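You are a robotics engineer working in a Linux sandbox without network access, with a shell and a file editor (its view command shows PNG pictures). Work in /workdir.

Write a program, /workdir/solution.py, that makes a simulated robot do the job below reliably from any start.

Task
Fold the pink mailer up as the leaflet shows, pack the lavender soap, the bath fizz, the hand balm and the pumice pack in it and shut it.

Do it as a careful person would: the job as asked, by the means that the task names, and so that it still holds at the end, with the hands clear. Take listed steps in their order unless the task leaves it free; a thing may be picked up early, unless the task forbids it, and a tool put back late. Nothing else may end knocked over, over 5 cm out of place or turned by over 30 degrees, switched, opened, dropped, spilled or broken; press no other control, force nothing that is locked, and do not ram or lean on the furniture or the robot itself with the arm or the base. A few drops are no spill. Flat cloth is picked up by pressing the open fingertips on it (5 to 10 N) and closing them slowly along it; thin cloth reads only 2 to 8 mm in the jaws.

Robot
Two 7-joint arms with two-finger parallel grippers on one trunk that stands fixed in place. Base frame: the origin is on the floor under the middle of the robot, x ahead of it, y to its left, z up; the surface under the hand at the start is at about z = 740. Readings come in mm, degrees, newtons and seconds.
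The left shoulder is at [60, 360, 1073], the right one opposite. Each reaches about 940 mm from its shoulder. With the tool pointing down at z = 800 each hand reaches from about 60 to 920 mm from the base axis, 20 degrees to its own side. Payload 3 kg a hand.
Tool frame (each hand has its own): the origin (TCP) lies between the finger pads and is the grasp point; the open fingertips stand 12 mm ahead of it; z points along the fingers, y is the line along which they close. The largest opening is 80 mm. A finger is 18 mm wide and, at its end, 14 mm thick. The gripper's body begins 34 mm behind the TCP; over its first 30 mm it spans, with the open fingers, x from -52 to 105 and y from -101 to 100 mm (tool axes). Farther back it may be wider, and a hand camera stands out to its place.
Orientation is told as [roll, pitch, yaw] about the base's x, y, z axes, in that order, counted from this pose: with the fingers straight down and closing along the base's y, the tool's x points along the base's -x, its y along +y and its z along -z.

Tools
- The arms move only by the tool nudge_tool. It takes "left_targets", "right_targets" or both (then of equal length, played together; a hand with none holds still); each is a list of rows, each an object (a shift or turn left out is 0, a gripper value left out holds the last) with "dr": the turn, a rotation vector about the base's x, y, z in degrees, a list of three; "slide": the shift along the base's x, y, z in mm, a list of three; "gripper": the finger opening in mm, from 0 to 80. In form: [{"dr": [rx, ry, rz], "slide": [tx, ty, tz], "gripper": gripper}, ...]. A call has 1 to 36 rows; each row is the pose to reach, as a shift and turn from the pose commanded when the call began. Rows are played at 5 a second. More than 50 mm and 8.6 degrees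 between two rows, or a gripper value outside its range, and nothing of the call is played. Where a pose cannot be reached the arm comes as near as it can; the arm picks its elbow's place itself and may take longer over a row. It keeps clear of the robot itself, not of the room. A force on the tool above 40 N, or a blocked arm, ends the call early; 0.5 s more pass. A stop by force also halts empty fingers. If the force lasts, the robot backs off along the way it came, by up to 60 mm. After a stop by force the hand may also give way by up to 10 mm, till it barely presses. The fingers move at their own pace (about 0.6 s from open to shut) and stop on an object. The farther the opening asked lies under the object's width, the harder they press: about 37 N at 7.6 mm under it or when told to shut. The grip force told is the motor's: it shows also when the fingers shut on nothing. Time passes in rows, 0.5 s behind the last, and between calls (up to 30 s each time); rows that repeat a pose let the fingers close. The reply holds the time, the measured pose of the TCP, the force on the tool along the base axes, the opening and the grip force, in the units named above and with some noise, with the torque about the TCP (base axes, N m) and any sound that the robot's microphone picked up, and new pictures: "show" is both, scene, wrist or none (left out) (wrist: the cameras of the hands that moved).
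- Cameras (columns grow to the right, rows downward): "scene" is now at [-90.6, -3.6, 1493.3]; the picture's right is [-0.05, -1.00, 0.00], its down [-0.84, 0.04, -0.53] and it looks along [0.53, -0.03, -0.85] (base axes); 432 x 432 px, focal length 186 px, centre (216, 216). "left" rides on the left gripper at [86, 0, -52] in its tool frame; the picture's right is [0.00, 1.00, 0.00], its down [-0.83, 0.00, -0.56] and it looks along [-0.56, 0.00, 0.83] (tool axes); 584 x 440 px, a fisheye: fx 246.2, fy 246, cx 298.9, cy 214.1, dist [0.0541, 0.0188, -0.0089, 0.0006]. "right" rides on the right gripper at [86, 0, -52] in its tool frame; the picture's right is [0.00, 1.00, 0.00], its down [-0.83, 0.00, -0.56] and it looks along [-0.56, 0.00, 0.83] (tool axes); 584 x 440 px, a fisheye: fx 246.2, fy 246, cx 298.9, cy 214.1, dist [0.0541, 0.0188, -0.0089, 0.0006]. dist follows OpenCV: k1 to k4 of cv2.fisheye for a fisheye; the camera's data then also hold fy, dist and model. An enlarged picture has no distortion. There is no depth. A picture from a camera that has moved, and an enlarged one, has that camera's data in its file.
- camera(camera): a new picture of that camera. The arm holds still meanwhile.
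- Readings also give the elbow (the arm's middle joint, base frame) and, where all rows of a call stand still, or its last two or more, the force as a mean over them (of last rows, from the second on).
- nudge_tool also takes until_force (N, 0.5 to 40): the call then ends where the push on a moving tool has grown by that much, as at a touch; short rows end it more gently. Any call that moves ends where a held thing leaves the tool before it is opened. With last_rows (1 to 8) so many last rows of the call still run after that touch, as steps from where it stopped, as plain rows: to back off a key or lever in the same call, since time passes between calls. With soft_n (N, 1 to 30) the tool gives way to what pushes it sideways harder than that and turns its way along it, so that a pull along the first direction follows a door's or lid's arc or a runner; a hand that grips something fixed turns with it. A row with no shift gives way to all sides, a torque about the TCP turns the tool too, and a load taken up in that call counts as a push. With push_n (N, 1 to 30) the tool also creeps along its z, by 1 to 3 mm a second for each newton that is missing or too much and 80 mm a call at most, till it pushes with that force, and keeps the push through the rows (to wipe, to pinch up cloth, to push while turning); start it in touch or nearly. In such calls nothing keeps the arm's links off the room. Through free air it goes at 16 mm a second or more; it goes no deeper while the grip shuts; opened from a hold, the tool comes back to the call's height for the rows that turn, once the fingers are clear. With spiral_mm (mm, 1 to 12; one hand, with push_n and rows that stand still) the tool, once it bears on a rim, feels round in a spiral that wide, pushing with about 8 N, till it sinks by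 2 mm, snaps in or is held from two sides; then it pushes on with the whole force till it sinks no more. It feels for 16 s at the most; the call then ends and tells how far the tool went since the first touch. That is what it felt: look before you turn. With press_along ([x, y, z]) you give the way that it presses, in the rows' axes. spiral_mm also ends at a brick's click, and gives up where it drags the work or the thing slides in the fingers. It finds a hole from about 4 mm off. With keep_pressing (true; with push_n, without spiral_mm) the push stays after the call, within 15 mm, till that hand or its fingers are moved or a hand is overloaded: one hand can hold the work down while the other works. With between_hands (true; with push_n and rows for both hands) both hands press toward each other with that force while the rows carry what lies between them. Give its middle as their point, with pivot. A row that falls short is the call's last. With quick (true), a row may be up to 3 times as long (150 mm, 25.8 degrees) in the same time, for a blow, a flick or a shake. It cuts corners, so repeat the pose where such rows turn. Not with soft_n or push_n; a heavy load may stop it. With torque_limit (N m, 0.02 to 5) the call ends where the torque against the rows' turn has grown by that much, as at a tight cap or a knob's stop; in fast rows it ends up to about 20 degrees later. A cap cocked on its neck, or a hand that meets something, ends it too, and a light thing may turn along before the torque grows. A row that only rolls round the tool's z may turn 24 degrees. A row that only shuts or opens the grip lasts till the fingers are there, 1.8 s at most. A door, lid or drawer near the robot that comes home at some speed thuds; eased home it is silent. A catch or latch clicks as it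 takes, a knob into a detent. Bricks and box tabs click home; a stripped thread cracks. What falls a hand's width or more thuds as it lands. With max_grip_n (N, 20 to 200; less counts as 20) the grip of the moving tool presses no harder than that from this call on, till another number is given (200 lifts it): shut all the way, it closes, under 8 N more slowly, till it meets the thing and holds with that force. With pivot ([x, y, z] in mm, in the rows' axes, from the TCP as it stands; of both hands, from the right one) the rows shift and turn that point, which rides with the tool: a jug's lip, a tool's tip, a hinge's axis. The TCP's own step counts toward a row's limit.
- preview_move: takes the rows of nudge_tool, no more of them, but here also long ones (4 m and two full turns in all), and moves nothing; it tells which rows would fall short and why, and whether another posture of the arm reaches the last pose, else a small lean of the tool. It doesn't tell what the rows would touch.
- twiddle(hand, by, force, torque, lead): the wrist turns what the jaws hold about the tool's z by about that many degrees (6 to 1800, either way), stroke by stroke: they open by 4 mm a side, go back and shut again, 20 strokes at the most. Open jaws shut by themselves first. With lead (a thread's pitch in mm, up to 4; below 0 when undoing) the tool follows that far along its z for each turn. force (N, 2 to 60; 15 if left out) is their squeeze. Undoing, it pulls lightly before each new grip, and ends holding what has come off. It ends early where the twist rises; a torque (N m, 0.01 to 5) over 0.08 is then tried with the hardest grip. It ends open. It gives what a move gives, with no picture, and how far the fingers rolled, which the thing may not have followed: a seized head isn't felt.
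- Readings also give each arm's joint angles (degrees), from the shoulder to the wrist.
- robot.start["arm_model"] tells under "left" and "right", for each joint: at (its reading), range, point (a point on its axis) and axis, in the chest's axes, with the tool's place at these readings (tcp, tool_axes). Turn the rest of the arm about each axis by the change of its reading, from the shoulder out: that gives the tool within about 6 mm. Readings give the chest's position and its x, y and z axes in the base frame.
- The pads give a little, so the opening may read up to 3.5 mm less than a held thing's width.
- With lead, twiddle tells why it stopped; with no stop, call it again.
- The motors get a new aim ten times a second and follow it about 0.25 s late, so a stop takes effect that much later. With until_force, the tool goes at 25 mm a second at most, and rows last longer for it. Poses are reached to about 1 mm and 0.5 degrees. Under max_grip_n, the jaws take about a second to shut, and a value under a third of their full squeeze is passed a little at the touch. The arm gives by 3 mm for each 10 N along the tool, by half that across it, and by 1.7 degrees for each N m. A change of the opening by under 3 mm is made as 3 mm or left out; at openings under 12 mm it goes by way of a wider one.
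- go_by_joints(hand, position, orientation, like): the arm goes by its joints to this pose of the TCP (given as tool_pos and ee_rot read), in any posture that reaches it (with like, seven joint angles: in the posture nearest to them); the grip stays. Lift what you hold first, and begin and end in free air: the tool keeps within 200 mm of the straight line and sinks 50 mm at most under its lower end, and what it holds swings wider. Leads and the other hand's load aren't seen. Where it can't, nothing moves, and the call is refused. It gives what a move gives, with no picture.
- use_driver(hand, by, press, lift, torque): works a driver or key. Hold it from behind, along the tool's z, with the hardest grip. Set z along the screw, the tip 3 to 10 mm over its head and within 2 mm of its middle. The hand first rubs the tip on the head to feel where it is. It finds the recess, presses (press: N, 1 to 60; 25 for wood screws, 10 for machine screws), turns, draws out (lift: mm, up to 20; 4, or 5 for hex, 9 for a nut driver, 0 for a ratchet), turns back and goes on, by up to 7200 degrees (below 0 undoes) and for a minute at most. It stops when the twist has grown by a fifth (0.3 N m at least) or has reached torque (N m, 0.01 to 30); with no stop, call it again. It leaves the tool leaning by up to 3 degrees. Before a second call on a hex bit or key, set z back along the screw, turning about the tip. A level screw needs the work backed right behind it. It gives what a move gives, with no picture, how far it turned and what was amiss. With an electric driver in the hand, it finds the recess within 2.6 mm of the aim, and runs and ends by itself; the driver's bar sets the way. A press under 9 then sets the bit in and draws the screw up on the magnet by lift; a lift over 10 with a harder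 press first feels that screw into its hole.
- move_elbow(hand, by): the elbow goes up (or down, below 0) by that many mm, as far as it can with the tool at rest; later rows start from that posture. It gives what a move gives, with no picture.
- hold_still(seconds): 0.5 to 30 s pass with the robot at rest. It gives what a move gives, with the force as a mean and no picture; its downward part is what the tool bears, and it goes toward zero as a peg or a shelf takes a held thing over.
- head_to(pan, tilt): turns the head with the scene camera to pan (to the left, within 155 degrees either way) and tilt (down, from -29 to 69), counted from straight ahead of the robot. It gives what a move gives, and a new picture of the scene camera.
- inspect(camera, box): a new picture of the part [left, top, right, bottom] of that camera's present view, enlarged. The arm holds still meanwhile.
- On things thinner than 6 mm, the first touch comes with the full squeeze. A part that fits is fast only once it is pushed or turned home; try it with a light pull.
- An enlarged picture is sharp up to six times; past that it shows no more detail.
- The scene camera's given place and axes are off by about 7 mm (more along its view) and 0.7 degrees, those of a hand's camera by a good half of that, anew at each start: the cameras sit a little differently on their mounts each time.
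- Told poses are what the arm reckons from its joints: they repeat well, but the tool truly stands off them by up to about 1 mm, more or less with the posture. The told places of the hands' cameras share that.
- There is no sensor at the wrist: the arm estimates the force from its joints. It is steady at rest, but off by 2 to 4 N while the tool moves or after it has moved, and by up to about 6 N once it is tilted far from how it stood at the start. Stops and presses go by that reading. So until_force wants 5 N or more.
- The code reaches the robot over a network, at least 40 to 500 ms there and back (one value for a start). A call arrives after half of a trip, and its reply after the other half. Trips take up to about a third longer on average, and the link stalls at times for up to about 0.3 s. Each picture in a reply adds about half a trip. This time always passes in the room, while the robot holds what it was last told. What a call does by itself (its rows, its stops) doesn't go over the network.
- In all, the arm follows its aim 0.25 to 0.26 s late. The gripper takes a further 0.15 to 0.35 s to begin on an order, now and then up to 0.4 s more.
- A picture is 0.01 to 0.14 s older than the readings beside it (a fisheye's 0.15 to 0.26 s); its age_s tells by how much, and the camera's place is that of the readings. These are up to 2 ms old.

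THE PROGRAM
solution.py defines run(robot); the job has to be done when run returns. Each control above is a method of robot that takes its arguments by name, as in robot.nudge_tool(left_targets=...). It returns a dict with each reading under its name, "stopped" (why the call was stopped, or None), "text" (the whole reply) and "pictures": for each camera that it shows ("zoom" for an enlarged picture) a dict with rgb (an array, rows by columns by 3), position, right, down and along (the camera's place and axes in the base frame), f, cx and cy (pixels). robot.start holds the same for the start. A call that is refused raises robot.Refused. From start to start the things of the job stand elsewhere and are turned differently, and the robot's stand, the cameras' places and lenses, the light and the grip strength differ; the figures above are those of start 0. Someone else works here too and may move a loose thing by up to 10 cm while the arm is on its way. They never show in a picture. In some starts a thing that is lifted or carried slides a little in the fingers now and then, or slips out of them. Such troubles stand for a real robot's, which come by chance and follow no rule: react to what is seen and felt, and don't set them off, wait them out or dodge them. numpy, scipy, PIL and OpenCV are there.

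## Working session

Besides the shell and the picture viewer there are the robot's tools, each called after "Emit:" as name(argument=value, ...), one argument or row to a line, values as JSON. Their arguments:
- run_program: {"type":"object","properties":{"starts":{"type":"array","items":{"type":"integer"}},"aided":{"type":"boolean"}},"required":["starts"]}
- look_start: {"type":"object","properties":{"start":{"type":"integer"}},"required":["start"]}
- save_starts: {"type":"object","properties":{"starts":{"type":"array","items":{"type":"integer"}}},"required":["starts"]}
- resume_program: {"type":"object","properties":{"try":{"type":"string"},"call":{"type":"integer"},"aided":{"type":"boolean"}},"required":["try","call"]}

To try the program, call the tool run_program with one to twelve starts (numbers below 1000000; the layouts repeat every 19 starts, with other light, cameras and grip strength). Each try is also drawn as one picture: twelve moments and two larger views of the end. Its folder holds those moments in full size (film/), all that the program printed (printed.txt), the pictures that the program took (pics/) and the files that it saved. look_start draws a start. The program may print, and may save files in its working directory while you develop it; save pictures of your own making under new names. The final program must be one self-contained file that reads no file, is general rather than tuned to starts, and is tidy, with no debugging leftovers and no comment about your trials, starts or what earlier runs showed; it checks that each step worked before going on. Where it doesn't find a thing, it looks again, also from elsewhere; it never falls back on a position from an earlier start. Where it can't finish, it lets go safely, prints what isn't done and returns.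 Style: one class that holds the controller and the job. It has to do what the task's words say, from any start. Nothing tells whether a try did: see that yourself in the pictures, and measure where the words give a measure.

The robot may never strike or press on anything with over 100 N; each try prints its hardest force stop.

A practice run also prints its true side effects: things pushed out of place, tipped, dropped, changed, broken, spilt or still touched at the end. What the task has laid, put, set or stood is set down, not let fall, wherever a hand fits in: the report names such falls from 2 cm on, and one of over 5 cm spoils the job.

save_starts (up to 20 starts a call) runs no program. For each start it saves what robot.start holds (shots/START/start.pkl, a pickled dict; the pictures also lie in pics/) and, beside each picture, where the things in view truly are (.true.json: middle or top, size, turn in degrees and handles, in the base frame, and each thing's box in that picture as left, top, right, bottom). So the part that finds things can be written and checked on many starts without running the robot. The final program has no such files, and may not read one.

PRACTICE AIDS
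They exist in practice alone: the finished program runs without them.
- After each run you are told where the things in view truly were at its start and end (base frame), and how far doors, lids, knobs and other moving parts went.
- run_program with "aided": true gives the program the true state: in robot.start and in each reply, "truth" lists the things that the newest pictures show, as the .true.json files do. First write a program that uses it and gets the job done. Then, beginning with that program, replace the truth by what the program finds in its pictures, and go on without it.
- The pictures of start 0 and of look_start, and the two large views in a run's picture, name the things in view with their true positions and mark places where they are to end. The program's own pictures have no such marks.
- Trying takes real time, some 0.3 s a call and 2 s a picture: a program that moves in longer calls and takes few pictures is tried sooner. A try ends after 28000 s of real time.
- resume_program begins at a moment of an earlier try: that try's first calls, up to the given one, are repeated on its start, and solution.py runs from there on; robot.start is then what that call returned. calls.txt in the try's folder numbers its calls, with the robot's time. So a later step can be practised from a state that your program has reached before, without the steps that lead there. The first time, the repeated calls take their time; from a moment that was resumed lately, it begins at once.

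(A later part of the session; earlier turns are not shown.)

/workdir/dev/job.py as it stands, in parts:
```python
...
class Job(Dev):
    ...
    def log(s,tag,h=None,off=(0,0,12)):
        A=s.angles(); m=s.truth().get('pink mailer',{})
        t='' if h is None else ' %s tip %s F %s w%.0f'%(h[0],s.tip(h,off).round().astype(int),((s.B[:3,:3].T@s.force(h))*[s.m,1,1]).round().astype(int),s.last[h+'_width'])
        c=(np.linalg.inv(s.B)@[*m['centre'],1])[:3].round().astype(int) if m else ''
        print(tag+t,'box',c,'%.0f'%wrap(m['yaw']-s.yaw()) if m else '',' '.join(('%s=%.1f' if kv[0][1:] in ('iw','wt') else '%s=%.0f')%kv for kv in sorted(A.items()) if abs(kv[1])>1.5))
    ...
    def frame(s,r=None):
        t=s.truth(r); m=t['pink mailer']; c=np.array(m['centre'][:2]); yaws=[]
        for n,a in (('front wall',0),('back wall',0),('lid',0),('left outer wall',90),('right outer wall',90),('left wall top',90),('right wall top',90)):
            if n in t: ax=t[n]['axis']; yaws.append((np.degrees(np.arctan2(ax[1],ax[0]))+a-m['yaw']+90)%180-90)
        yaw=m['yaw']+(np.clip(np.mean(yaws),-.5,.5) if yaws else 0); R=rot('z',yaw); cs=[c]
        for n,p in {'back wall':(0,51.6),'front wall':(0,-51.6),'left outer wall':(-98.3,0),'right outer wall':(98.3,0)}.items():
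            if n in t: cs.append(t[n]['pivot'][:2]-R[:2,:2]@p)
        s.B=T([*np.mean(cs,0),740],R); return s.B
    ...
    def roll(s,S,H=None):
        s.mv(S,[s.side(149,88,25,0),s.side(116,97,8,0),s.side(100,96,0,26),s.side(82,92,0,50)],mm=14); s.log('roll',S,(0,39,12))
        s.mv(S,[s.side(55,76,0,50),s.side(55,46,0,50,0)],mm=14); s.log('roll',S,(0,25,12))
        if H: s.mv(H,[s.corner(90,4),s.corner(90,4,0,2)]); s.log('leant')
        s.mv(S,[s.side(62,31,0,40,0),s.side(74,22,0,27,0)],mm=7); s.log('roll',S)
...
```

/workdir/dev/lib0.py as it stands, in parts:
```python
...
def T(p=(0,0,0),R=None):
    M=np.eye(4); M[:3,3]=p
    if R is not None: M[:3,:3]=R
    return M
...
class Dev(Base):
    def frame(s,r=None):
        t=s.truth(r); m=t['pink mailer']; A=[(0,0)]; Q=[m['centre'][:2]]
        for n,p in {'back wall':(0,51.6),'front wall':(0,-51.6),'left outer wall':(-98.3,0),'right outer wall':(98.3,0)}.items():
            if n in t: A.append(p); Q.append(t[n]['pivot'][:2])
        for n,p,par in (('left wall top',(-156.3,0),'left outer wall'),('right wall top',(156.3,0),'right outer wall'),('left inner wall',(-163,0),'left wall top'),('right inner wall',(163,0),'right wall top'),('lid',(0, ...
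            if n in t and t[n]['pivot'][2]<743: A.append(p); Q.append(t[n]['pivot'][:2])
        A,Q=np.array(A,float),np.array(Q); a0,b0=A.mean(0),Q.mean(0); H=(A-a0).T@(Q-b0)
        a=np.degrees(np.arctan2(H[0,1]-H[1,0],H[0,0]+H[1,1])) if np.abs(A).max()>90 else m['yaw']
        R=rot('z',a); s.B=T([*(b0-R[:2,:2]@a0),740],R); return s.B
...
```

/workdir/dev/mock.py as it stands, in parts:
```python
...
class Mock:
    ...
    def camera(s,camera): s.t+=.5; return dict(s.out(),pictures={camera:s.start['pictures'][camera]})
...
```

View /workdir/pics/sheet.png

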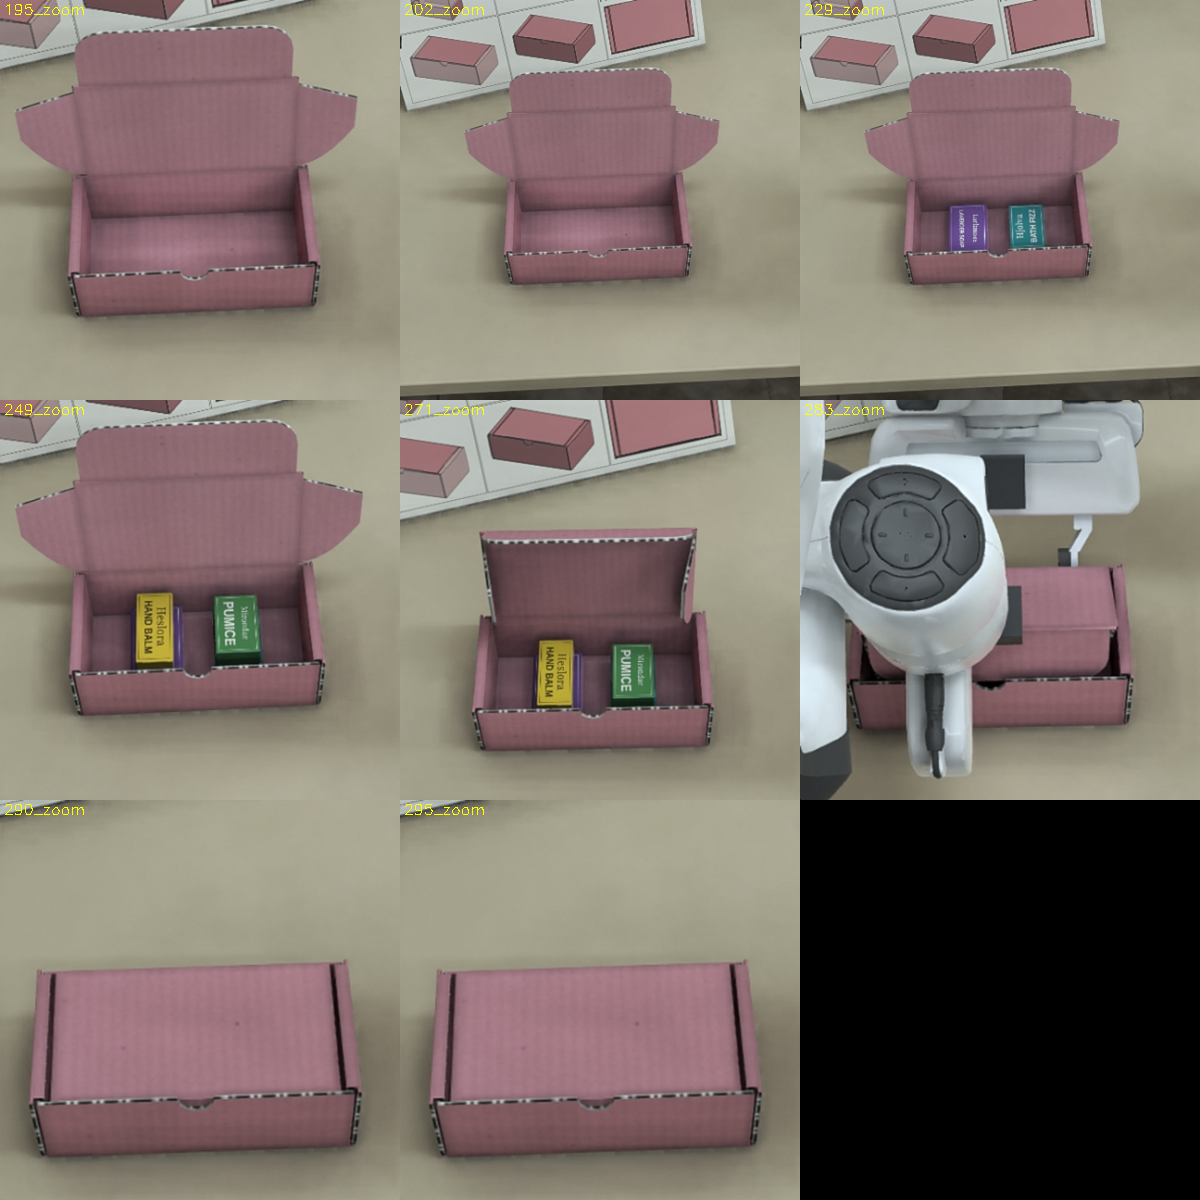

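```bash
cd /workdir; grep -h "left the tool" runs/05*/printed.txt | sort | uniq -c; for d in runs/054_start11 runs/055_* runs/056_start11 runs/060_start11; do echo $d $(ls $d/*.pkl | xargs -n1 basename | sed 's/.pkl//'); done; python3 - <<'E'
import pickle,glob,numpy as np
d=pickle.load(open('runs/055_start10/c01_start.pkl','rb'))
for k,p in d['pics'].items(): print(k,{a:b for a,b in p.items() if a!='rgb'})
print({a:b for a,b in pickle.load(open('shots/10/start.pkl','rb'))['pictures']['scene'].items() if a!='rgb'})
for r in sorted(glob.glob('runs/055_*')):
    last={}
    for f in sorted(glob.glob(r+'/c*.pkl')):
        d=pickle.load(open(f,'rb'))
        for n in ('pink mailer','lavender soap','bath fizz','hand balm','pumice pack'):
            if n in d['truth']:
                c=np.array(d['truth'][n]['centre'])
                if n in last and np.abs(c-last[n]).max()>4 and (n=='pink mailer' or abs(abs(c[1])-470)>12): print(r[-7:],d['tag'],n,last[n],c)
                last[n]=c
E
```

```text
      1   note: stopped in row 11 (left hand): the held thing left the tool; the commanded pose is now the measured one
      1   note: stopped in row 5 (right hand): the held thing left the tool; the commanded pose is now the measured one
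runs/054_start11 c01_side_1 c02_took c03_ears c04_latched c05_tray c06_carried
runs/055_start0 c01_start c02_startl c03_startr c04_item c05_item c06_parked c07_notch
runs/055_start1 c01_start c02_startl c03_startr c04_item c05_parked c06_notch c07_dragged c08_calib
runs/055_start10 c01_start c02_startl c03_startr c04_item c05_parked c06_notch c07_dragged c08_calib c09_reheld c10_walls
runs/055_start13 c01_start c02_startl c03_startr c04_item c05_parked c06_notch c07_dragged c08_calib c09_reheld c10_walls
runs/055_start18 c01_start c02_startl c03_startr c04_item c05_item c06_parked c07_notch
runs/055_start2 c01_start c02_startl c03_startr c04_item c05_item c06_parked c07_notch
runs/055_start5 c01_start c02_startl c03_startr c04_item c05_item c06_parked c07_notch c08_dragged c09_calib c10_reheld
runs/055_start8 c01_start c02_startl c03_startr c04_item c05_item c06_parked c07_notch c08_dragged c09_calib c10_reheld
runs/056_start11 c01_tray c02_packed_one c03_packed_one c04_packed_one c05_packed_one c06_packed c07_wing c08_wing_rest c09_flaps c10_ready c11_pushed c12_bent
runs/060_start11 c01_tray c02_slipped c03_slipped c04_packed c05_flaps c06_in c07_end c08_end
scene {'position': array([-8.4000e+01, -2.0000e-01,  1.5008e+03]), 'right': array([-0.0021, -1.    ,  0.    ]), 'down': array([-0.7891,  0.0017, -0.6143]), 'along': array([ 0.6143, -0.0013, -0.7891]), 'f': 611.8, 'cx': 154.3, 'cy': 157.4, 'age_s': 0.126}
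left {'position': array([ 343.5,  329. , 1083.5]), 'right': array([-3.e-04,  1.e+00,  8.e-04]), 'down': array([ 8.276e-01, -2.000e-04,  5.613e-01]), 'along': array([ 0.5613,  0.0009, -0.8276]), 'f': 246.2, 'cx': 298.9, 'cy': 214.1, 'fy': 246.0, 'dist': array([ 0.0541,  0.0188, -0.0089,  0.0006]), 'model': 'fisheye', 'age_s': 0.246}
right {'position': array([ 342.7, -331.3, 1083.4]), 'right': array([-8.0e-04,  1.0e+00,  1.9e-03]), 'down': array([ 8.278e-01, -4.000e-04,  5.611e-01]), 'along': array([ 0.5611,  0.002 , -0.8278]), 'f': 246.2, 'cx': 298.9, 'cy': 214.1, 'fy': 246.0, 'dist': array([ 0.0541,  0.0188, -0.0089,  0.0006]), 'model': 'fisheye', 'age_s': 0.248}
{'position': array([ -95.6,   -4.8, 1488.4]), 'right': array([-0.068 , -0.9977,  0.    ]), 'down': array([-0.8779,  0.0599, -0.4751]), 'along': array([ 0.474 , -0.0323, -0.88  ]), 'f': 198.3, 'cx': 216.0, 'cy': 216.0, 'age_s': 0.112}
_start1 dragged pink mailer [458. -13. 741.] [443.  75. 742.]
start10 dragged pink mailer [343. -81. 741.] [426.  74. 742.]
start10 reheld pink mailer [426.  74. 742.] [426.  68. 742.]
start10 walls pink mailer [426.  68. 742.] [414. 103. 741.]
start13 dragged pink mailer [586.  15. 741.] [575.  67. 742.]
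start13 reheld pink mailer [575.  67. 742.] [577.  60. 743.]
start13 walls pink mailer [577.  60. 743.] [568.  96. 742.]
_start5 dragged pink mailer [631.  36. 741.] [475. -76. 742.]
_start5 reheld pink mailer [475. -76. 742.] [477. -70. 742.]
_start8 parked pumice pack [ 399. -323.  749.] [ 400. -354.  749.]
_start8 dragged pink mailer [509.  28. 741.] [457. -67. 742.]
_start8 reheld pink mailer [457. -67. 742.] [458. -62. 743.]
```

```bash
cd /workdir; cat runs/055_start8/printed.txt | cut -c1-200 | head -20; cat > dev/p0.py <<'E'
"""Folds the pink mailer, packs the four gifts into it and shuts it.

Lengths are in mm, angles in degrees. The mailer's frame has its origin on the table under the
middle of the base, X along the front wall and Y toward the lid. Most steps are written for one
side and mirrored in X for the other.
"""
import itertools

import cv2
import numpy as np
from scipy.ndimage import maximum_filter1d
from scipy.spatial.transform import Rotation

TABLE = 740.0
HALF = 1.4  # half the card's thickness
SIDE = {'left': 1, 'right': -1}
DOWN = np.diag([-1.0, 1.0, -1.0])
MIRROR_X, MIRROR_Y = np.diag([-1.0, 1, 1, 1]), np.diag([1.0, -1, 1, 1])

# name: length, width, hue and least strength of its colour against the table's
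GIFTS = {'lavender soap': (70, 44, 76, .36), 'bath fizz': (62, 40, 168, .3),
         'hand balm': (72, 30, -87, .28), 'pumice pack': (60, 36, -155, .2)}
GIFT_HEIGHT = 18


def sin(a):
    return np.sin(np.radians(a))


def cos(a):
    return np.cos(np.radians(a))


def wrap(a):
    return (a + 180) % 360 - 180


def unit(v):
    v = np.asarray(v, float)
    return v / (np.linalg.norm(v, axis=-1, keepdims=True) + 1e-12)


def turn(axis, angle):
    return Rotation.from_rotvec(unit(axis) * angle, degrees=True).as_matrix()


def frame(position=(0, 0, 0), axes=np.eye(3)):
    M = np.eye(4)
    M[:3, 3], M[:3, :3] = position, axes
    return M


def about(point, axis, angle):
    R = turn(axis, angle)
    return frame(point - R @ np.asarray(point, float), R)


def on_table(x, y, yaw):
    return frame((x, y, TABLE), turn((0, 0, 1), yaw))


def moved(M, points):
    return np.asarray(points, float) @ M[:3, :3].T + M[:3, 3]


def blank():
    """The flat card. name: (parent, outline, kinds of its edges); the first edge is the panel's hinge.

    An edge is a fold (f), a cut (c), a cut with a notch or tab in its middle (n), or never seen (-).
    """
    half = {
        'outer': ('base', [(98.3, 53.7), (98.3, -53.7), (156.3, -53.7), (156.3, 53.7)], 'fcfc'),
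        'top': ('outer*', [(156.3, 51), (156.3, -51), (163, -51), (163, 51)], 'f-f-'),
        'inner': ('top*', [(163, 49.3), (163, -49.3), (220.7, -46.7), (220.7, 46.7)], 'fcnc'),
        'front ear': ('front', [(94.9, -55.5), (94.9, -107.4), (118.5, -105), (143.5, -91.5), (143.5, -55.5)], 'fcccc'),
        'back ear': ('back', [(94.9, 107.4), (94.9, 55.5), (143.5, 55.5), (143.5, 91.5), (118.5, 105)], 'fcccc'),
        'wing': ('lid', [(86.9, 203), (86.9, 113), (104, 117), (112, 123), (125, 137), (137, 155.5), (137, 187.5)],
                 'fcccccc')}
    panels = {
        'base': (None, [(-98.3, -51.6), (98.3, -51.6), (98.3, 51.6), (-98.3, 51.6)], '----'),
        'front': ('base', [(95.5, -51.6), (-95.5, -51.6), (-95.5, -109), (95.5, -109)], 'ffnf'),
        'back': ('base', [(-95.5, 51.6), (95.5, 51.6), (95.5, 109.4), (-95.5, 109.4)], 'ff-f'),
        'lid': ('back', [(-88, 109.4), (88, 109.4), (88, 209.1), (-88, 209.1)], 'ffff'),
        'tuck': ('lid', [(-84, 209.1), (84, 209.1), (84, 241), (81, 252), (73, 260), (62, 263), (-62, 263),
                         (-73, 260), (-81, 252), (-84, 241)], 'fccccccccc')}
    for name, (parent, outline, kinds) in half.items():
        panels[name + '+'] = parent.replace('*', '+'), outline, kinds
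        outline = [(-x, y) for x, y in outline[1::-1] + outline[:1:-1]]
        panels[name + '-'] = parent.replace('*', '-'), outline, kinds[0] + kinds[:0:-1]
    return {name: (parent, np.c_[outline, np.full(len(outline), HALF)], kinds)
            for name, (parent, outline, kinds) in panels.items()}


PANELS = blank()
NAMES = list(PANELS)


def edge_samples(step=7):
    """Points along the card's edges: panel number, place, direction of the edge, whether it is cut."""
    rows = []
    for k, (_, outline, kinds) in enumerate(PANELS.values()):
        for a, b, kind in zip(outline, np.roll(outline, -1, 0), kinds):
            length = np.linalg.norm(b - a)
            count = max(int(length / step), 1)
            rows += [(k, a + (b - a) * t, unit(b - a), kind != 'f') for t in (np.arange(count) + .5) / count
                     if kind != '-' and not (kind == 'n' and abs(t - .5) * length < 15)]
    return [np.array(column) for column in zip(*rows)]


EDGE_PANEL, EDGE_POINT, EDGE_WAY, EDGE_CUT = edge_samples()


def carried_by(name):
    """Numbers of the panels that turn with this panel's hinge."""
    return [NAMES.index(name)] + [k for child in NAMES if PANELS[child][0] == name for k in carried_by(child)]


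def unfold(place, folds):
    """Each panel's move from the flat card to the base frame."""
    frames = {}
    for name, (parent, outline, _) in PANELS.items():
        frames[name] = frames[parent] if parent else on_table(*place)
        if folds.get(name):
            frames[name] = frames[name] @ about(outline[0], outline[1] - outline[0], folds[name])
    return np.array(list(frames.values()))


def first_hit(frames, eye, points):
    """How far beyond each point the ray from the eye first meets the card."""
    nearest = np.full(len(points), np.inf)
    for M, (_, outline, _) in zip(frames, PANELS.values()):
        start, ray = (eye - M[:3, 3]) @ M[:3, :3], unit(points - eye) @ M[:3, :3]
        reach = (HALF - start[2]) / (ray[:, 2] + 1e-9)
        spot = start[:2] + reach[:, None] * ray[:, :2]
        normals = (np.roll(outline, -1, 0) - outline)[:, 1::-1] * [1, -1]
        inside = (spot @ normals.T <= (normals * outline[:, :2]).sum(1)).all(1) & (reach > 0)
        nearest = np.where(inside, np.minimum(nearest, reach), nearest)
    return nearest - np.linalg.norm(points - eye, axis=1)


def project(view, points):
    """Pixels of base-frame points; view['error'] is the camera's shift (mm) and turn (mrad) on its mount."""
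    p = (points - view['position']) @ view['axes'].T - view['error'][:3]
    x, y, z = np.moveaxis(p + np.cross(view['error'][3:] / 1000, p), -1, 0)
    if view.get('model') == 'fisheye':
        radius = np.hypot(x, y) + 1e-9
        angle = np.minimum(np.arctan2(radius, z), 1.6)
        scale = angle * np.polyval([*view['dist'][::-1], 1], angle ** 2) / radius
    else:
        scale = 1 / np.maximum(z, 1)
    return np.stack([view['cx'] + view['f'] * x * scale, view['cy'] + view.get('fy', view['f']) * y * scale], -1) - .5


def eye_of(view):
    return view['position'] + view['error'][:3] @ view['axes']


def sample(image, pixels, outside=0):
    shape, pixels = pixels.shape[:-1], pixels.astype(np.float32).reshape(len(pixels), -1, 2)
    values = cv2.remap(image, pixels, None, cv2.INTER_LINEAR, borderValue=(outside,) * 4)
    return values.reshape(shape + image.shape[2:])


def plane(xs, ys, height=0):
    return np.stack([*np.meshgrid(xs, ys, indexing='ij'), np.full((len(xs), len(ys)), TABLE + height)], -1)


def chroma(rgb):
    logs = np.log(rgb.astype(np.float32) + 6)
    return np.stack([logs[..., 0] - logs[..., 1], logs[..., 2] - logs[..., 1], logs[..., 1]], -1)
E
cat > dev/p2.py <<'E'

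    # Seeing

    def view(self, camera, picture):
        """A picture with its colours taken against the table's, and a map of how pink each pixel is."""
        view = dict(picture, camera=camera, error=self.mounts[camera],
                    axes=np.array([picture[k] for k in ('right', 'down', 'along')]))
        view['colour'] = chroma(cv2.GaussianBlur(picture['rgb'], (0, 0), .6))
        if camera not in self.beige:
            table = sample(view['colour'], project(view, plane(np.arange(430, 650, 4), np.arange(-520, 520, 4))), 9)
            table = table[table[..., 2] < 9]
            table = table[table[:, 1] < np.percentile(table[:, 1], 20) + .06]
            self.beige[camera] = np.median(table, 0)
        view['colour'] -= self.beige[camera]
        red, blue = view['colour'][..., 0], view['colour'][..., 1]
        view['pink'] = np.clip(red / .17, 0, 1) * np.clip((blue + .12) / .08, 0, 1) * np.clip((.5 - blue) / .1, 0, 1)
        return view

    def edges(self, view, frames, which=slice(None)):
        """The card's edges that this view should show as a step from pink to something else."""
        eye, M = eye_of(view), frames[EDGE_PANEL[which]]
        points = np.einsum('nij,nj->ni', M[:, :3, :3], EDGE_POINT[which]) + M[:, :3, 3]
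        way, face = np.einsum('nij,nj->ni', M[:, :3, :3], EDGE_WAY[which]), M[:, :3, 2]
        out, sight = np.cross(way, face), unit(eye - points)
        facing, edge_on = (face * sight).sum(1), (out * sight).sum(1)
        points = points + HALF * np.sign(facing)[:, None] * face
        across = unit(np.cross(way, sight)) * np.sign(facing)[:, None]
        hidden, beyond = first_hit(frames, eye, np.r_[points, points + 5 * across]).reshape(2, -1)
        cut_face = EDGE_CUT[which] & (edge_on > .3) & (beyond > -3)
        points += HALF * (~EDGE_CUT[which])[:, None] * out
        pixels = project(view, points)
        slope = np.stack([project(view, points + axis) - pixels for axis in np.eye(3)], -1)
        along = unit(np.einsum('nij,nj->ni', slope, way))
        normal = along[:, ::-1] * [1, -1]
        size = (np.einsum('nij,nj->ni', slope, across) * normal).sum(1)
        normal *= np.sign(size)[:, None]
        centre = (view['cx'], view['cy'])
        framed = (pixels > 4).all(1) & (pixels < np.array(view['pink'].shape[::-1]) - 5).all(1)
        framed &= (np.linalg.norm(pixels - centre, axis=1) < 285) | (view['camera'] == 'scene')
        keep = framed & (hidden > -2) & (np.abs(facing) > .2) & (cut_face | np.isinf(beyond))
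        return dict(panel=EDGE_PANEL[which][keep], points=points[keep], pixels=pixels[keep], along=along[keep],
                    normal=normal[keep], size=np.abs(size[keep]), rate=np.einsum('ni,nij->nj', normal, slope)[keep])

    def steps(self, view, edges, reach):
        """How sharply the pink ends at each whole pixel within reach across each edge."""
        offsets = (np.arange(-reach - 2, reach + 3)[:, None, None] * edges['normal'][:, None, None]
                   + np.array([-2, 0, 2])[:, None] * edges['along'][:, None, None])
        if not len(offsets):
            return np.zeros((0, 2 * reach + 1))
        pink = sample(view['pink'], edges['pixels'][:, None, None] + offsets, np.nan).mean(2)
        return np.nan_to_num(np.clip(pink[:, 1:-3] - pink[:, 3:-1] + .3 * (pink[:, :-4] - pink[:, 4:]), 0, None))

    def place_rates(self, edges):
        """Pixels that each edge moves across itself for a unit of the mailer's x, y and yaw."""
        arm = edges['points'][:, :2] - self.place[:2]
        rate = edges['rate']
        return np.c_[rate[:, :2], np.radians(rate[:, 1] * arm[:, 0] - rate[:, 0] * arm[:, 1])]

    def hunt(self, view, turns):
        """Finds the mailer anywhere on the table by its pink outline in the scene camera."""
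        xs, ys, eye = np.arange(60, 1000, 4.), np.arange(-640, 640, 4.), eye_of(view)
        pink = np.nan_to_num(sample(view['pink'], project(view, plane(xs, ys)), np.nan), nan=.4) - .4
        best = -np.inf
        for yaw in self.place[2] + np.asarray(turns):
            shadow = np.zeros((241, 241), np.uint8)
            for M, (_, outline, _) in zip(unfold((*self.place[:2], yaw), self.folds), PANELS.values()):
                corners = moved(M, outline) - eye
                corners = eye[:2] + corners[:, :2] * (TABLE - eye[2]) / corners[:, 2:] - self.place[:2]
                cv2.fillConvexPoly(shadow, np.round(corners[:, ::-1] / 4 + 120).astype(np.int32), 1)
            score = cv2.filter2D(pink, -1, shadow.astype(np.float32), borderType=cv2.BORDER_CONSTANT)
            if score.max() > best:
                row, column = np.unravel_index(score.argmax(), score.shape)
                best, found = score.max(), np.array([xs[row], ys[column], yaw])
        self.place = found

    def slide(self, views, doubt, reach):
        """Shifts and turns the mailer's place, within reach, to where its surer edges fit best."""
        frames, unsure = unfold(self.place, self.folds), [k for name in doubt if doubt[name] > 8 for k in carried_by(name)]
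        span = np.linspace(-1, 1, 15)
        grid = np.stack(np.meshgrid(span, span, span / 3), -1).reshape(-1, 3) * reach
        score = -.01 * np.linalg.norm(grid * [1, 1, 3], axis=1)
        for view in views:
            edges = self.edges(view, frames, ~np.isin(EDGE_PANEL, unsure))
            pixels = int(3 * reach) + 4
            steps = maximum_filter1d(np.minimum(self.steps(view, edges, pixels), .8), int(reach / 8) * 2 + 3)
            steps = cv2.blur(steps, (3, 1)) if len(steps) else steps
            index = np.round(self.place_rates(edges) @ grid.T + pixels).astype(int)
            score += np.take_along_axis(steps, np.clip(index, 0, 2 * pixels), 1).sum(0)
        self.place = self.place + grid[score.argmax()]

    def swing(self, views, name, doubt):
        """Turns one hinge, within the doubt, to where the edges that it carries fit best."""
        which = np.isin(EDGE_PANEL, carried_by(name))
        angles, scores = self.folds.get(name, 0) + np.linspace(-doubt, doubt, int(doubt / 2) * 2 + 1), []
        for angle in angles:
            frames = unfold(self.place, {**self.folds, name: angle})
            scores.append(sum((np.minimum(self.steps(view, self.edges(view, frames, which), 2).max(1), .8) - .15).sum()
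                              for view in views))
        self.folds[name] = angles[np.argmax(scores)]

    def refine(self, views, doubt, learn, reaches):
        """Least squares on the place, the doubtful hinges and, with learn, the cameras' mounts."""
        names, count = list(doubt), 3 + len(doubt)
        prior = np.zeros((count + 18, count + 18))
        prior[:count, :count] = np.diag(1 / np.r_[30, 30, 10, list(doubt.values())] ** 2)
        prior[count:, count:] = self.trust if learn else np.eye(18) * 1e8
        change = np.zeros(count + 18)
        for reach in reaches:
            frames, normal, pull, hits = unfold(self.place, self.folds), prior.copy(), -prior @ change, []
            for view in views:
                edges = self.edges(view, frames)
                steps, offsets = self.steps(view, edges, reach + 1), np.arange(-reach, reach + 1)
                peak = (steps[:, 1:-1] * np.exp(-.5 * (offsets / reach) ** 2)).argmax(1)
                before, top, after = (steps[np.arange(len(peak)), peak + k] for k in range(3))
                gap = offsets[peak] + np.clip((after - before) / np.maximum(4 * top - 2 * (before + after), 1e-3), -.5, .5)
                rates = np.zeros((len(gap), count + 18))
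                rates[:, :3] = self.place_rates(edges)
                for k, name in enumerate(names):
                    a, b = moved(frames[NAMES.index(name)], PANELS[name][1][:2])
                    speed = np.radians(np.cross(unit(b - a), edges['points'] - a))
                    rates[:, 3 + k] = (speed * edges['rate']).sum(1) * np.isin(edges['panel'], carried_by(name))
                first, ray = count + 6 * list(self.mounts).index(view['camera']), edges['points'] - eye_of(view)
                rates[:, first:first + 3] = -edges['rate'] @ view['axes'].T
                rates[:, first + 3:first + 6] = np.cross(ray, edges['rate']) @ view['axes'].T / 1000
                spread = np.hypot(.6, .7 * edges['size'])
                weight = (top > .35) / (1 + (gap / (spread * max(reach / 3, 1))) ** 2) ** 2 / spread ** 2
                normal += rates.T @ (rates * weight[:, None])
                pull += rates.T @ (gap * weight)
                hits.append(np.c_[edges['panel'], (top > .35) & (np.abs(gap) < 1.7 * spread)])
            step = np.linalg.solve(normal, pull)
            change += step
            self.place = self.place + step[:3]
            self.folds.update({name: self.folds.get(name, 0) + step[3 + k] for k, name in enumerate(names)})
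            for error, delta in zip(self.mounts.values(), step[count:].reshape(3, 6)):
                error += delta
        if learn:
            self.trust = np.linalg.inv(np.linalg.inv(normal)[count:, count:])
        self.hits = np.concatenate(hits)

    def fit(self, views, doubt, reach, learn=False):
        self.slide(views, doubt, reach)
        for name in doubt:
            if doubt[name] > 4:
                self.swing(views, name, doubt[name])
        self.refine(views, doubt, learn, (12, 12, 8, 5, 3, 3, 3) if learn else (5, 4, 3, 3))

    def seen(self, *names):
        """The share of these panels' expected edges (of all, with no name) that the last look found."""
        hits = self.hits[np.isin(self.hits[:, 0], [NAMES.index(name) for name in names or NAMES]), 1]
        return hits.sum() / (len(hits) + 4)
E
cat > dev/vt.py <<'E'
import pickle,glob,sys,time
src=open('/workdir/dev/p0.py').read()+'''
class V:
    def __init__(self):
        self.mounts={c:np.zeros(6) for c in ('scene','left','right')}; self.beige={}; self.folds={}; self.place=np.array([500.,0,0])
        self.trust=np.diag(1/np.array([6,6,9,10,10,10]+[3,3,4,6,6,6]*2,float)**2)
'''+open('/workdir/dev/p2.py').read()
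exec(src)
np.set_printoptions(precision=1,suppress=True,linewidth=200)
TN={'front wall':'front','back wall':'back','lid':'lid','tuck flap':'tuck'}
for a,b in (('left','-'),('right','+')):
    TN.update({a+' outer wall':'outer'+b,a+' wall top':'top'+b,a+' inner wall':'inner'+b,a+' front ear':'front ear'+b,a+' back ear':'back ear'+b,a+' lid wing':'wing'+b})
def truth(d):
    t={k.replace('pink mailer ',''):v for k,v in d['truth'].items()}; m=t['pink mailer']; folds={TN[k]:v['now'] for k,v in t.items() if k in TN}
    A=[(0,0)]; Q=[m['centre'][:2]]; F=unfold((0,0,0),folds)
    for k,n in TN.items():
        if k in t and n in('front','back','outer+','outer-','top+','top-','inner+','inner-','lid','tuck') and all(p in folds or p=='base' for p in anc(n)):
            A.append(moved(F[NAMES.index(n)],PANELS[n][1][:2].mean(0))[:2]); Q.append(t[k]['pivot'][:2])
    A,Q=np.array(A,float),np.array(Q); a0,b0=A.mean(0),Q.mean(0); H=(A-a0).T@(Q-b0)
    a=np.degrees(np.arctan2(H[0,1]-H[1,0],H[0,0]+H[1,1])) if np.abs(A).max()>90 else m['yaw']
    a=m['yaw']+np.clip(wrap(a-m['yaw']),-.5,.5)
    return np.array([*(b0-turn((0,0,1),a)[:2,:2]@a0),a]),folds
def anc(n): return [] if PANELS[n][0] is None else [PANELS[n][0]]+anc(PANELS[n][0])
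def draw(v,views,scale=1.5):
    ims=[]
    for w in views:
        im=cv2.resize(w['rgb'],None,fx=scale,fy=scale,interpolation=cv2.INTER_CUBIC); e=v.edges(w,unfold(v.place,v.folds)); st=v.steps(w,e,1).max(1)
        for p,s in zip(e['pixels'],st): cv2.circle(im,tuple(((p+.5)*scale*16-8).astype(int)),20,(0,255,0) if s>.35 else (255,0,0),-1,cv2.LINE_AA,4)
        ims.append(cv2.copyMakeBorder(im,0,int(440*scale)-im.shape[0],0,0,0))
    return np.hstack(ims)[...,::-1]
def load(f): return pickle.load(open(f,'rb'))
E
cat > dev/t1.py <<'E'
exec(open('/workdir/dev/vt.py').read())
rows=[]
for r in sorted(glob.glob('runs/055_*')):
    v=V(); print(r)
    for f in sorted(glob.glob(r+'/c*.pkl')):
        d=load(f)
        if d['tag'] not in('start','parked','notch','dragged','calib') or 'pink mailer' not in d['truth']: continue
        t0=time.time(); views=[v.view(c,p) for c,p in d['pics'].items()]; tp,tf=truth(d)
        if d['tag'] in('start','dragged'): v.hunt(views[0],np.arange(0,360,4))
        t1=time.time(); v.fit(views,{},16,True)
        e=v.place-tp; e[2]=wrap(e[2]); print('  %-8s'%d['tag'],e,'seen %.2f n %d'%(v.seen(),len(v.hits)),'%.2f %.2f s'%(t1-t0,time.time()-t1),*v.mounts.values())
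        if r.endswith('t10') and d['tag'] in('start','notch','calib'): rows.append(draw(v,views,1.2))
cv2.imwrite('pics/a.png',np.vstack(rows))
E
python3 dev/t1.py
```

```text
edge 294.0 foot [[885.0, -259.0], [751.0, 151.0]] 1.32
# start t=2 [509.0, 28.0, 741.0] -34.0 0 
# startl t=2 [509.0, 28.0, 741.0] -34.0 0 
# startr t=2 [509.0, 28.0, 741.0] -34.0 0 
parked lavender soap 43.5 2
# item t=16 [509.0, 28.0, 741.0] -34.0 0 
parked bath fizz 38.7 -41
# item t=27 [509.0, 28.0, 741.0] -34.0 0 
parked hand balm 28.8 -4
  note: stopped in row 5 (right hand): the held thing left the tool; the commanded pose is now the measured one
parked pumice pack 34.6 9
# parked t=43 [509.0, 28.0, 741.0] -34.0 0 
route m 1 [[482.0, -21.0, -17.0], [455.0, -70.0, -0.0]] clear 43 support 161
# notch t=48 [509.0, 28.0, 741.0] -34.0 0 
 left [322.1, 47.6, 753.3] [0.0, 0.0, -0.1] err [-0.  -1.   0.3] F [0.9, -0.6, -0.5] w 0.0
 right [587.6, 48.6, 753.3] [0.1, -0.1, -0.2] err [-0.3 -0.   0.3] F [0.0, -0.9, 1.7] w 0.0
# dragged t=60 [457.0, -67.0, 742.0] -1.0 0 
# calib t=64 [457.0, -67.0, 742.0] -1.0 0 
0 r tip [ -27 -108    1] F [ -2 -10   6] w0 box [0 0 2] 0 
58 r tip [-27 -24 122] F [-1 -1  3] w0 box [ 1 25 45] 0 bw=56 fw=5 low=2
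runs/055_start0
  start    [-2.5  0.1 -0. ] seen 0.86 n 658 0.53 0.22 s [-4.4  1.   3.7 16.5 11.9  2.9] [ -4.2   0.    0.5 -12.5   3.7  -2.6] [ 3.1  1.9 -5.4 -1.9 -0.6  3.3]
  parked   [-1.8 -0.  -0. ] seen 0.81 n 301 0.01 0.10 s [-5.6  1.1  3.7 16.2 10.5  0.9] [ -5.    0.4   0.1 -10.7   2.8  -5.7] [ 3.5  2.3 -6.6 -3.3  2.2  2. ]
  notch    [-1.4  0.4  0. ] seen 0.66 n 615 0.01 0.10 s [-4.6  1.8  4.1 15.5 11.8  1.2] [ -3.9   0.    0.1 -11.5   3.6  -4.1] [ 2.7  2.8 -5.6 -4.5 -0.6  2.5]
runs/055_start1
  start    [ 2.8 -1.5 -0.1] seen 0.90 n 646 0.48 0.11 s [ 1.4 -6.3 -5.4  4.4  9.8 -8.2] [-0.5 -0.1  0.6 -0.7  2.8  3.1] [ 0.8  0.1 -3.6  1.3  5.9  4.2]
  parked   [ 2.4 -1.6 -0.2] seen 0.88 n 381 0.01 0.09 s [ 1.1 -6.6 -6.2  5.1  9.2 -9.6] [-1.3  0.7 -1.2 -1.2  0.6  0.8] [ 1.5  0.6 -5.6 -0.5  9.6  3.9]
  notch    [ 2.3 -1.3 -0. ] seen 0.89 n 466 0.01 0.10 s [ 2.1 -6.6 -6.3  5.4 10.9 -6.7] [-0.3 -1.3 -1.4 -0.4  0.4  4.5] [ 0.7  2.  -5.1 -2.   6.5  7.4]
  dragged  [   2.7   -1.4 -179.9] seen 0.48 n 472 0.49 0.14 s [ 1.8 -6.2 -6.2  5.1 10.3 -6.5] [-0.4 -1.5 -1.2 -0.4  1.1  4.4] [ 0.5  2.  -5.  -2.7  6.3  7.1]
  calib    [  1.4   1.4 180. ] seen 0.51 n 569 0.01 0.10 s [-1.4 -5.1 -6.8  4.9  9.8 -6.7] [ 2.1 -2.1 -1.8 -0.5  0.9  4.2] [ 3.   1.2 -5.6 -3.2  6.3  6.4]
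runs/055_start10
  start    [-0.8  1.4  0.3] seen 0.89 n 546 0.51 0.19 s [ 1.  -6.3 -0.2  4.1  5.1 -5.7] [-1.4 -1.9  3.4 -0.7 -4.  -3.9] [ 1.6  2.7 -9.6  8.4 -1.4  0.9]
  parked   [-2.2  1.1  0. ] seen 0.84 n 243 0.01 0.10 s [-0.2 -6.6 -0.7  5.   2.9 -8.9] [-1.7 -1.5  3.8 -0.5 -2.  -6.8] [  1.6   2.6 -10.5   5.3   1.4  -1.6]
  notch    [-1.5  0.7 -0.1] seen 0.87 n 474 0.01 0.10 s [ -0.6  -6.7  -0.6   4.9   1.8 -10.3] [-1.3 -1.3  5.  -0.6  0.7 -7.3] [  1.    1.9 -10.7   6.2   2.2  -3.3]
  dragged  [ -1.    0.3 180. ] seen 0.45 n 469 0.52 0.11 s [-0.9 -6.3 -0.5  4.7  1.3 -9.6] [-1.3 -1.4  5.2 -1.2  1.4 -6.8] [  1.    2.2 -10.8   5.1   2.7  -3. ]
  calib    [ -1.1   1.  179.9] seen 0.51 n 553 0.01 0.10 s [-1.1 -6.1 -0.2  4.3  1.7 -8.9] [-0.5 -0.5  5.6 -4.   1.6 -5.8] [  1.3   2.7 -10.4   4.7   1.9  -2.4]
runs/055_start13
  start    [-5.  -1.6  0.1] seen 0.83 n 645 0.52 0.11 s [ 7.3 -2.2 -8.2  3.6 -5.6 -0.1] [ 0.2 -0.5 -2.4 -6.2  3.5 -0.8] [ 1.6  2.  -1.   5.9  8.6  2.9]
  parked   [-5.  -1.1 -0.2] seen 0.86 n 376 0.01 0.14 s [ 4.6 -2.5 -8.5  3.9 -7.8 -3.8] [-1.4  0.6 -7.2 -6.9 -2.9 -4.3] [ 2.7  3.2 -3.   1.1 11.9 -0.4]
  notch    [-2.9 -0.7 -0.1] seen 0.83 n 500 0.01 0.09 s [ 5.7 -3.1 -7.5  3.6 -6.2 -2.7] [-0.8 -0.7 -7.4 -4.9 -3.9 -1.1] [ 1.9  4.1 -2.   1.4  9.8  0.4]
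  dragged  [-65.   -1.4  16.6] seen 0.09 n 507 0.49 0.13 s [ 5.6 -3.1 -7.6  3.6 -6.3 -2.6] [-0.8 -0.7 -7.4 -5.  -3.9 -1.1] [ 1.9  4.1 -2.   1.4  9.8  0.5]
  calib    [-61.1 -19.5  16.1] seen 0.10 n 575 0.01 0.10 s [ 5.9 -3.1 -7.5  3.5 -6.1 -2.6] [-0.8 -0.7 -7.3 -5.2 -3.8 -0.9] [ 1.9  4.1 -2.   1.4  9.8  0.5]
runs/055_start18
  start    [-1.6  2.8  0.3] seen 0.91 n 601 0.50 0.12 s [  2.1 -12.   -7.1  -1.8  -1.3   2.4] [-0.   0.   2.3 -0.5  2.2  0.4] [ 0.6 -0.9 -6.1  3.8  0.3  5.3]
  parked   [-2.2  2.7  0.3] seen 0.57 n 283 0.01 0.09 s [  2.5 -12.9  -6.8  -0.8  -1.4  -0.5] [-0.   0.4  2.8  0.6  3.8 -2.1] [ 0.6 -1.5 -6.6  3.5  1.9  2.9]
  notch    [-1.1  2.8  0.2] seen 0.67 n 466 0.01 0.09 s [  2.3 -12.7  -6.8  -0.7  -1.4   0.2] [ 0.7  0.1  3.2  0.   5.2 -1.6] [-0.1 -1.5 -6.4  3.2  0.7  3.3]
runs/055_start2
  start    [-1.2 -0.3  0.3] seen 0.88 n 581 0.50 0.10 s [-5.1 -1.3 -0.9 21.6  5.7 -0.5] [ 2.3 -1.2  1.1 -0.9 -3.3 -0.8] [-3.7  0.2  1.2 -1.3  9.7  4.4]
  parked   [-0.5 -0.7 -0.1] seen 0.83 n 273 0.01 0.08 s [-7.8 -1.8 -1.  22.   2.4 -5.5] [ 1.3  0.1 -0.4  3.  -4.2 -8.5] [-3.3  0.1 -0.7 -3.6 14.   0.8]
  notch    [ 0.2 -1.1 -0.2] seen 0.68 n 580 0.01 0.10 s [-7.7 -1.4 -0.7 21.3  2.2 -7.2] [ 2.7  0.4  1.2  0.6 -0.5 -6.6] [-4.7 -1.6  1.1 -2.3 10.8 -2.5]
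runs/055_start5
  start    [-2.3 -0.9  0. ] seen 0.89 n 649 0.55 0.11 s [  4.6  -7.3 -20.6  -5.6   1.1   8.9] [ 2.   3.5 -3.   0.5  1.2  2.6] [-0.8 -1.4 -2.7  4.1  3.1  0.9]
  parked   [-1.9 -1.2 -0.1] seen 0.86 n 372 0.01 0.09 s [  4.5  -8.4 -20.9  -4.8   0.5   7.6] [ 1.3  3.9 -2.6  0.8  1.4  0.9] [-0.5 -2.  -3.4  5.3  5.   0.4]
  notch    [-1.3 -1.9 -0.1] seen 0.74 n 587 0.01 0.17 s [  2.9  -8.9 -20.7  -4.7  -1.2   6.1] [ 1.3  4.8 -1.5  1.1  2.9 -0.9] [-0.5 -3.  -3.8  5.8  6.5 -2.6]
  dragged  [-206.   106.2 -146.8] seen 0.05 n 317 0.53 0.10 s [  3.   -8.9 -20.7  -4.7  -1.2   6.1] [ 1.3  4.8 -1.5  1.1  2.9 -0.9] [-0.5 -3.1 -3.8  5.9  6.5 -2.7]
  calib    [-184.5   98.1 -141. ] seen 0.04 n 529 0.01 0.10 s [  2.4  -9.3 -20.4  -4.7  -1.2   6.1] [ 1.9  5.1 -1.2  1.1  2.9 -0.9] [ 0.1 -2.7 -3.6  5.9  6.5 -2.7]
runs/055_start8
  start    [ 2.1  0.2 -0. ] seen 0.90 n 652 0.50 0.11 s [-2.   3.8  8.4 -2.4  7.7 -2.1] [ -4.8  -2.3  -0.5   0.4  -2.9 -12.9] [ 4.3  5.5 -7.2 -6.6 -0.5  3.5]
  parked   [ 1.9  0.6 -0. ] seen 0.89 n 353 0.01 0.10 s [-2.8  4.3  8.3 -2.6  7.2 -3.2] [ -5.   -2.   -1.3   0.7  -3.9 -15.3] [ 4.3  5.8 -7.2 -8.1 -0.6  3. ]
  notch    [3.4 1.2 0.1] seen 0.80 n 548 0.01 0.10 s [-2.3  3.4  9.2 -2.8  8.4 -0.6] [ -4.3  -2.8   0.1   2.1  -2.8 -11.5] [ 3.1  5.4 -5.9 -5.8 -3.6  2.4]
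  dragged  [   3.3    1.6 -179.9] seen 0.49 n 481 0.49 0.11 s [-2.4  3.9  9.4 -3.2  8.3 -1. ] [ -4.1  -2.7   0.1   2.   -2.6 -11.6] [ 2.9  5.4 -5.9 -6.1 -3.9  1.9]
  calib    [   0.9   -0.5 -179.9] seen 0.45 n 559 0.01 0.11 s [ 0.3  6.7  7.7 -3.5  8.6 -0.5] [ -6.7  -5.6  -1.7   1.9  -2.7 -10.7] [ 0.5  2.8 -7.5 -6.5 -4.2  2.1]
```

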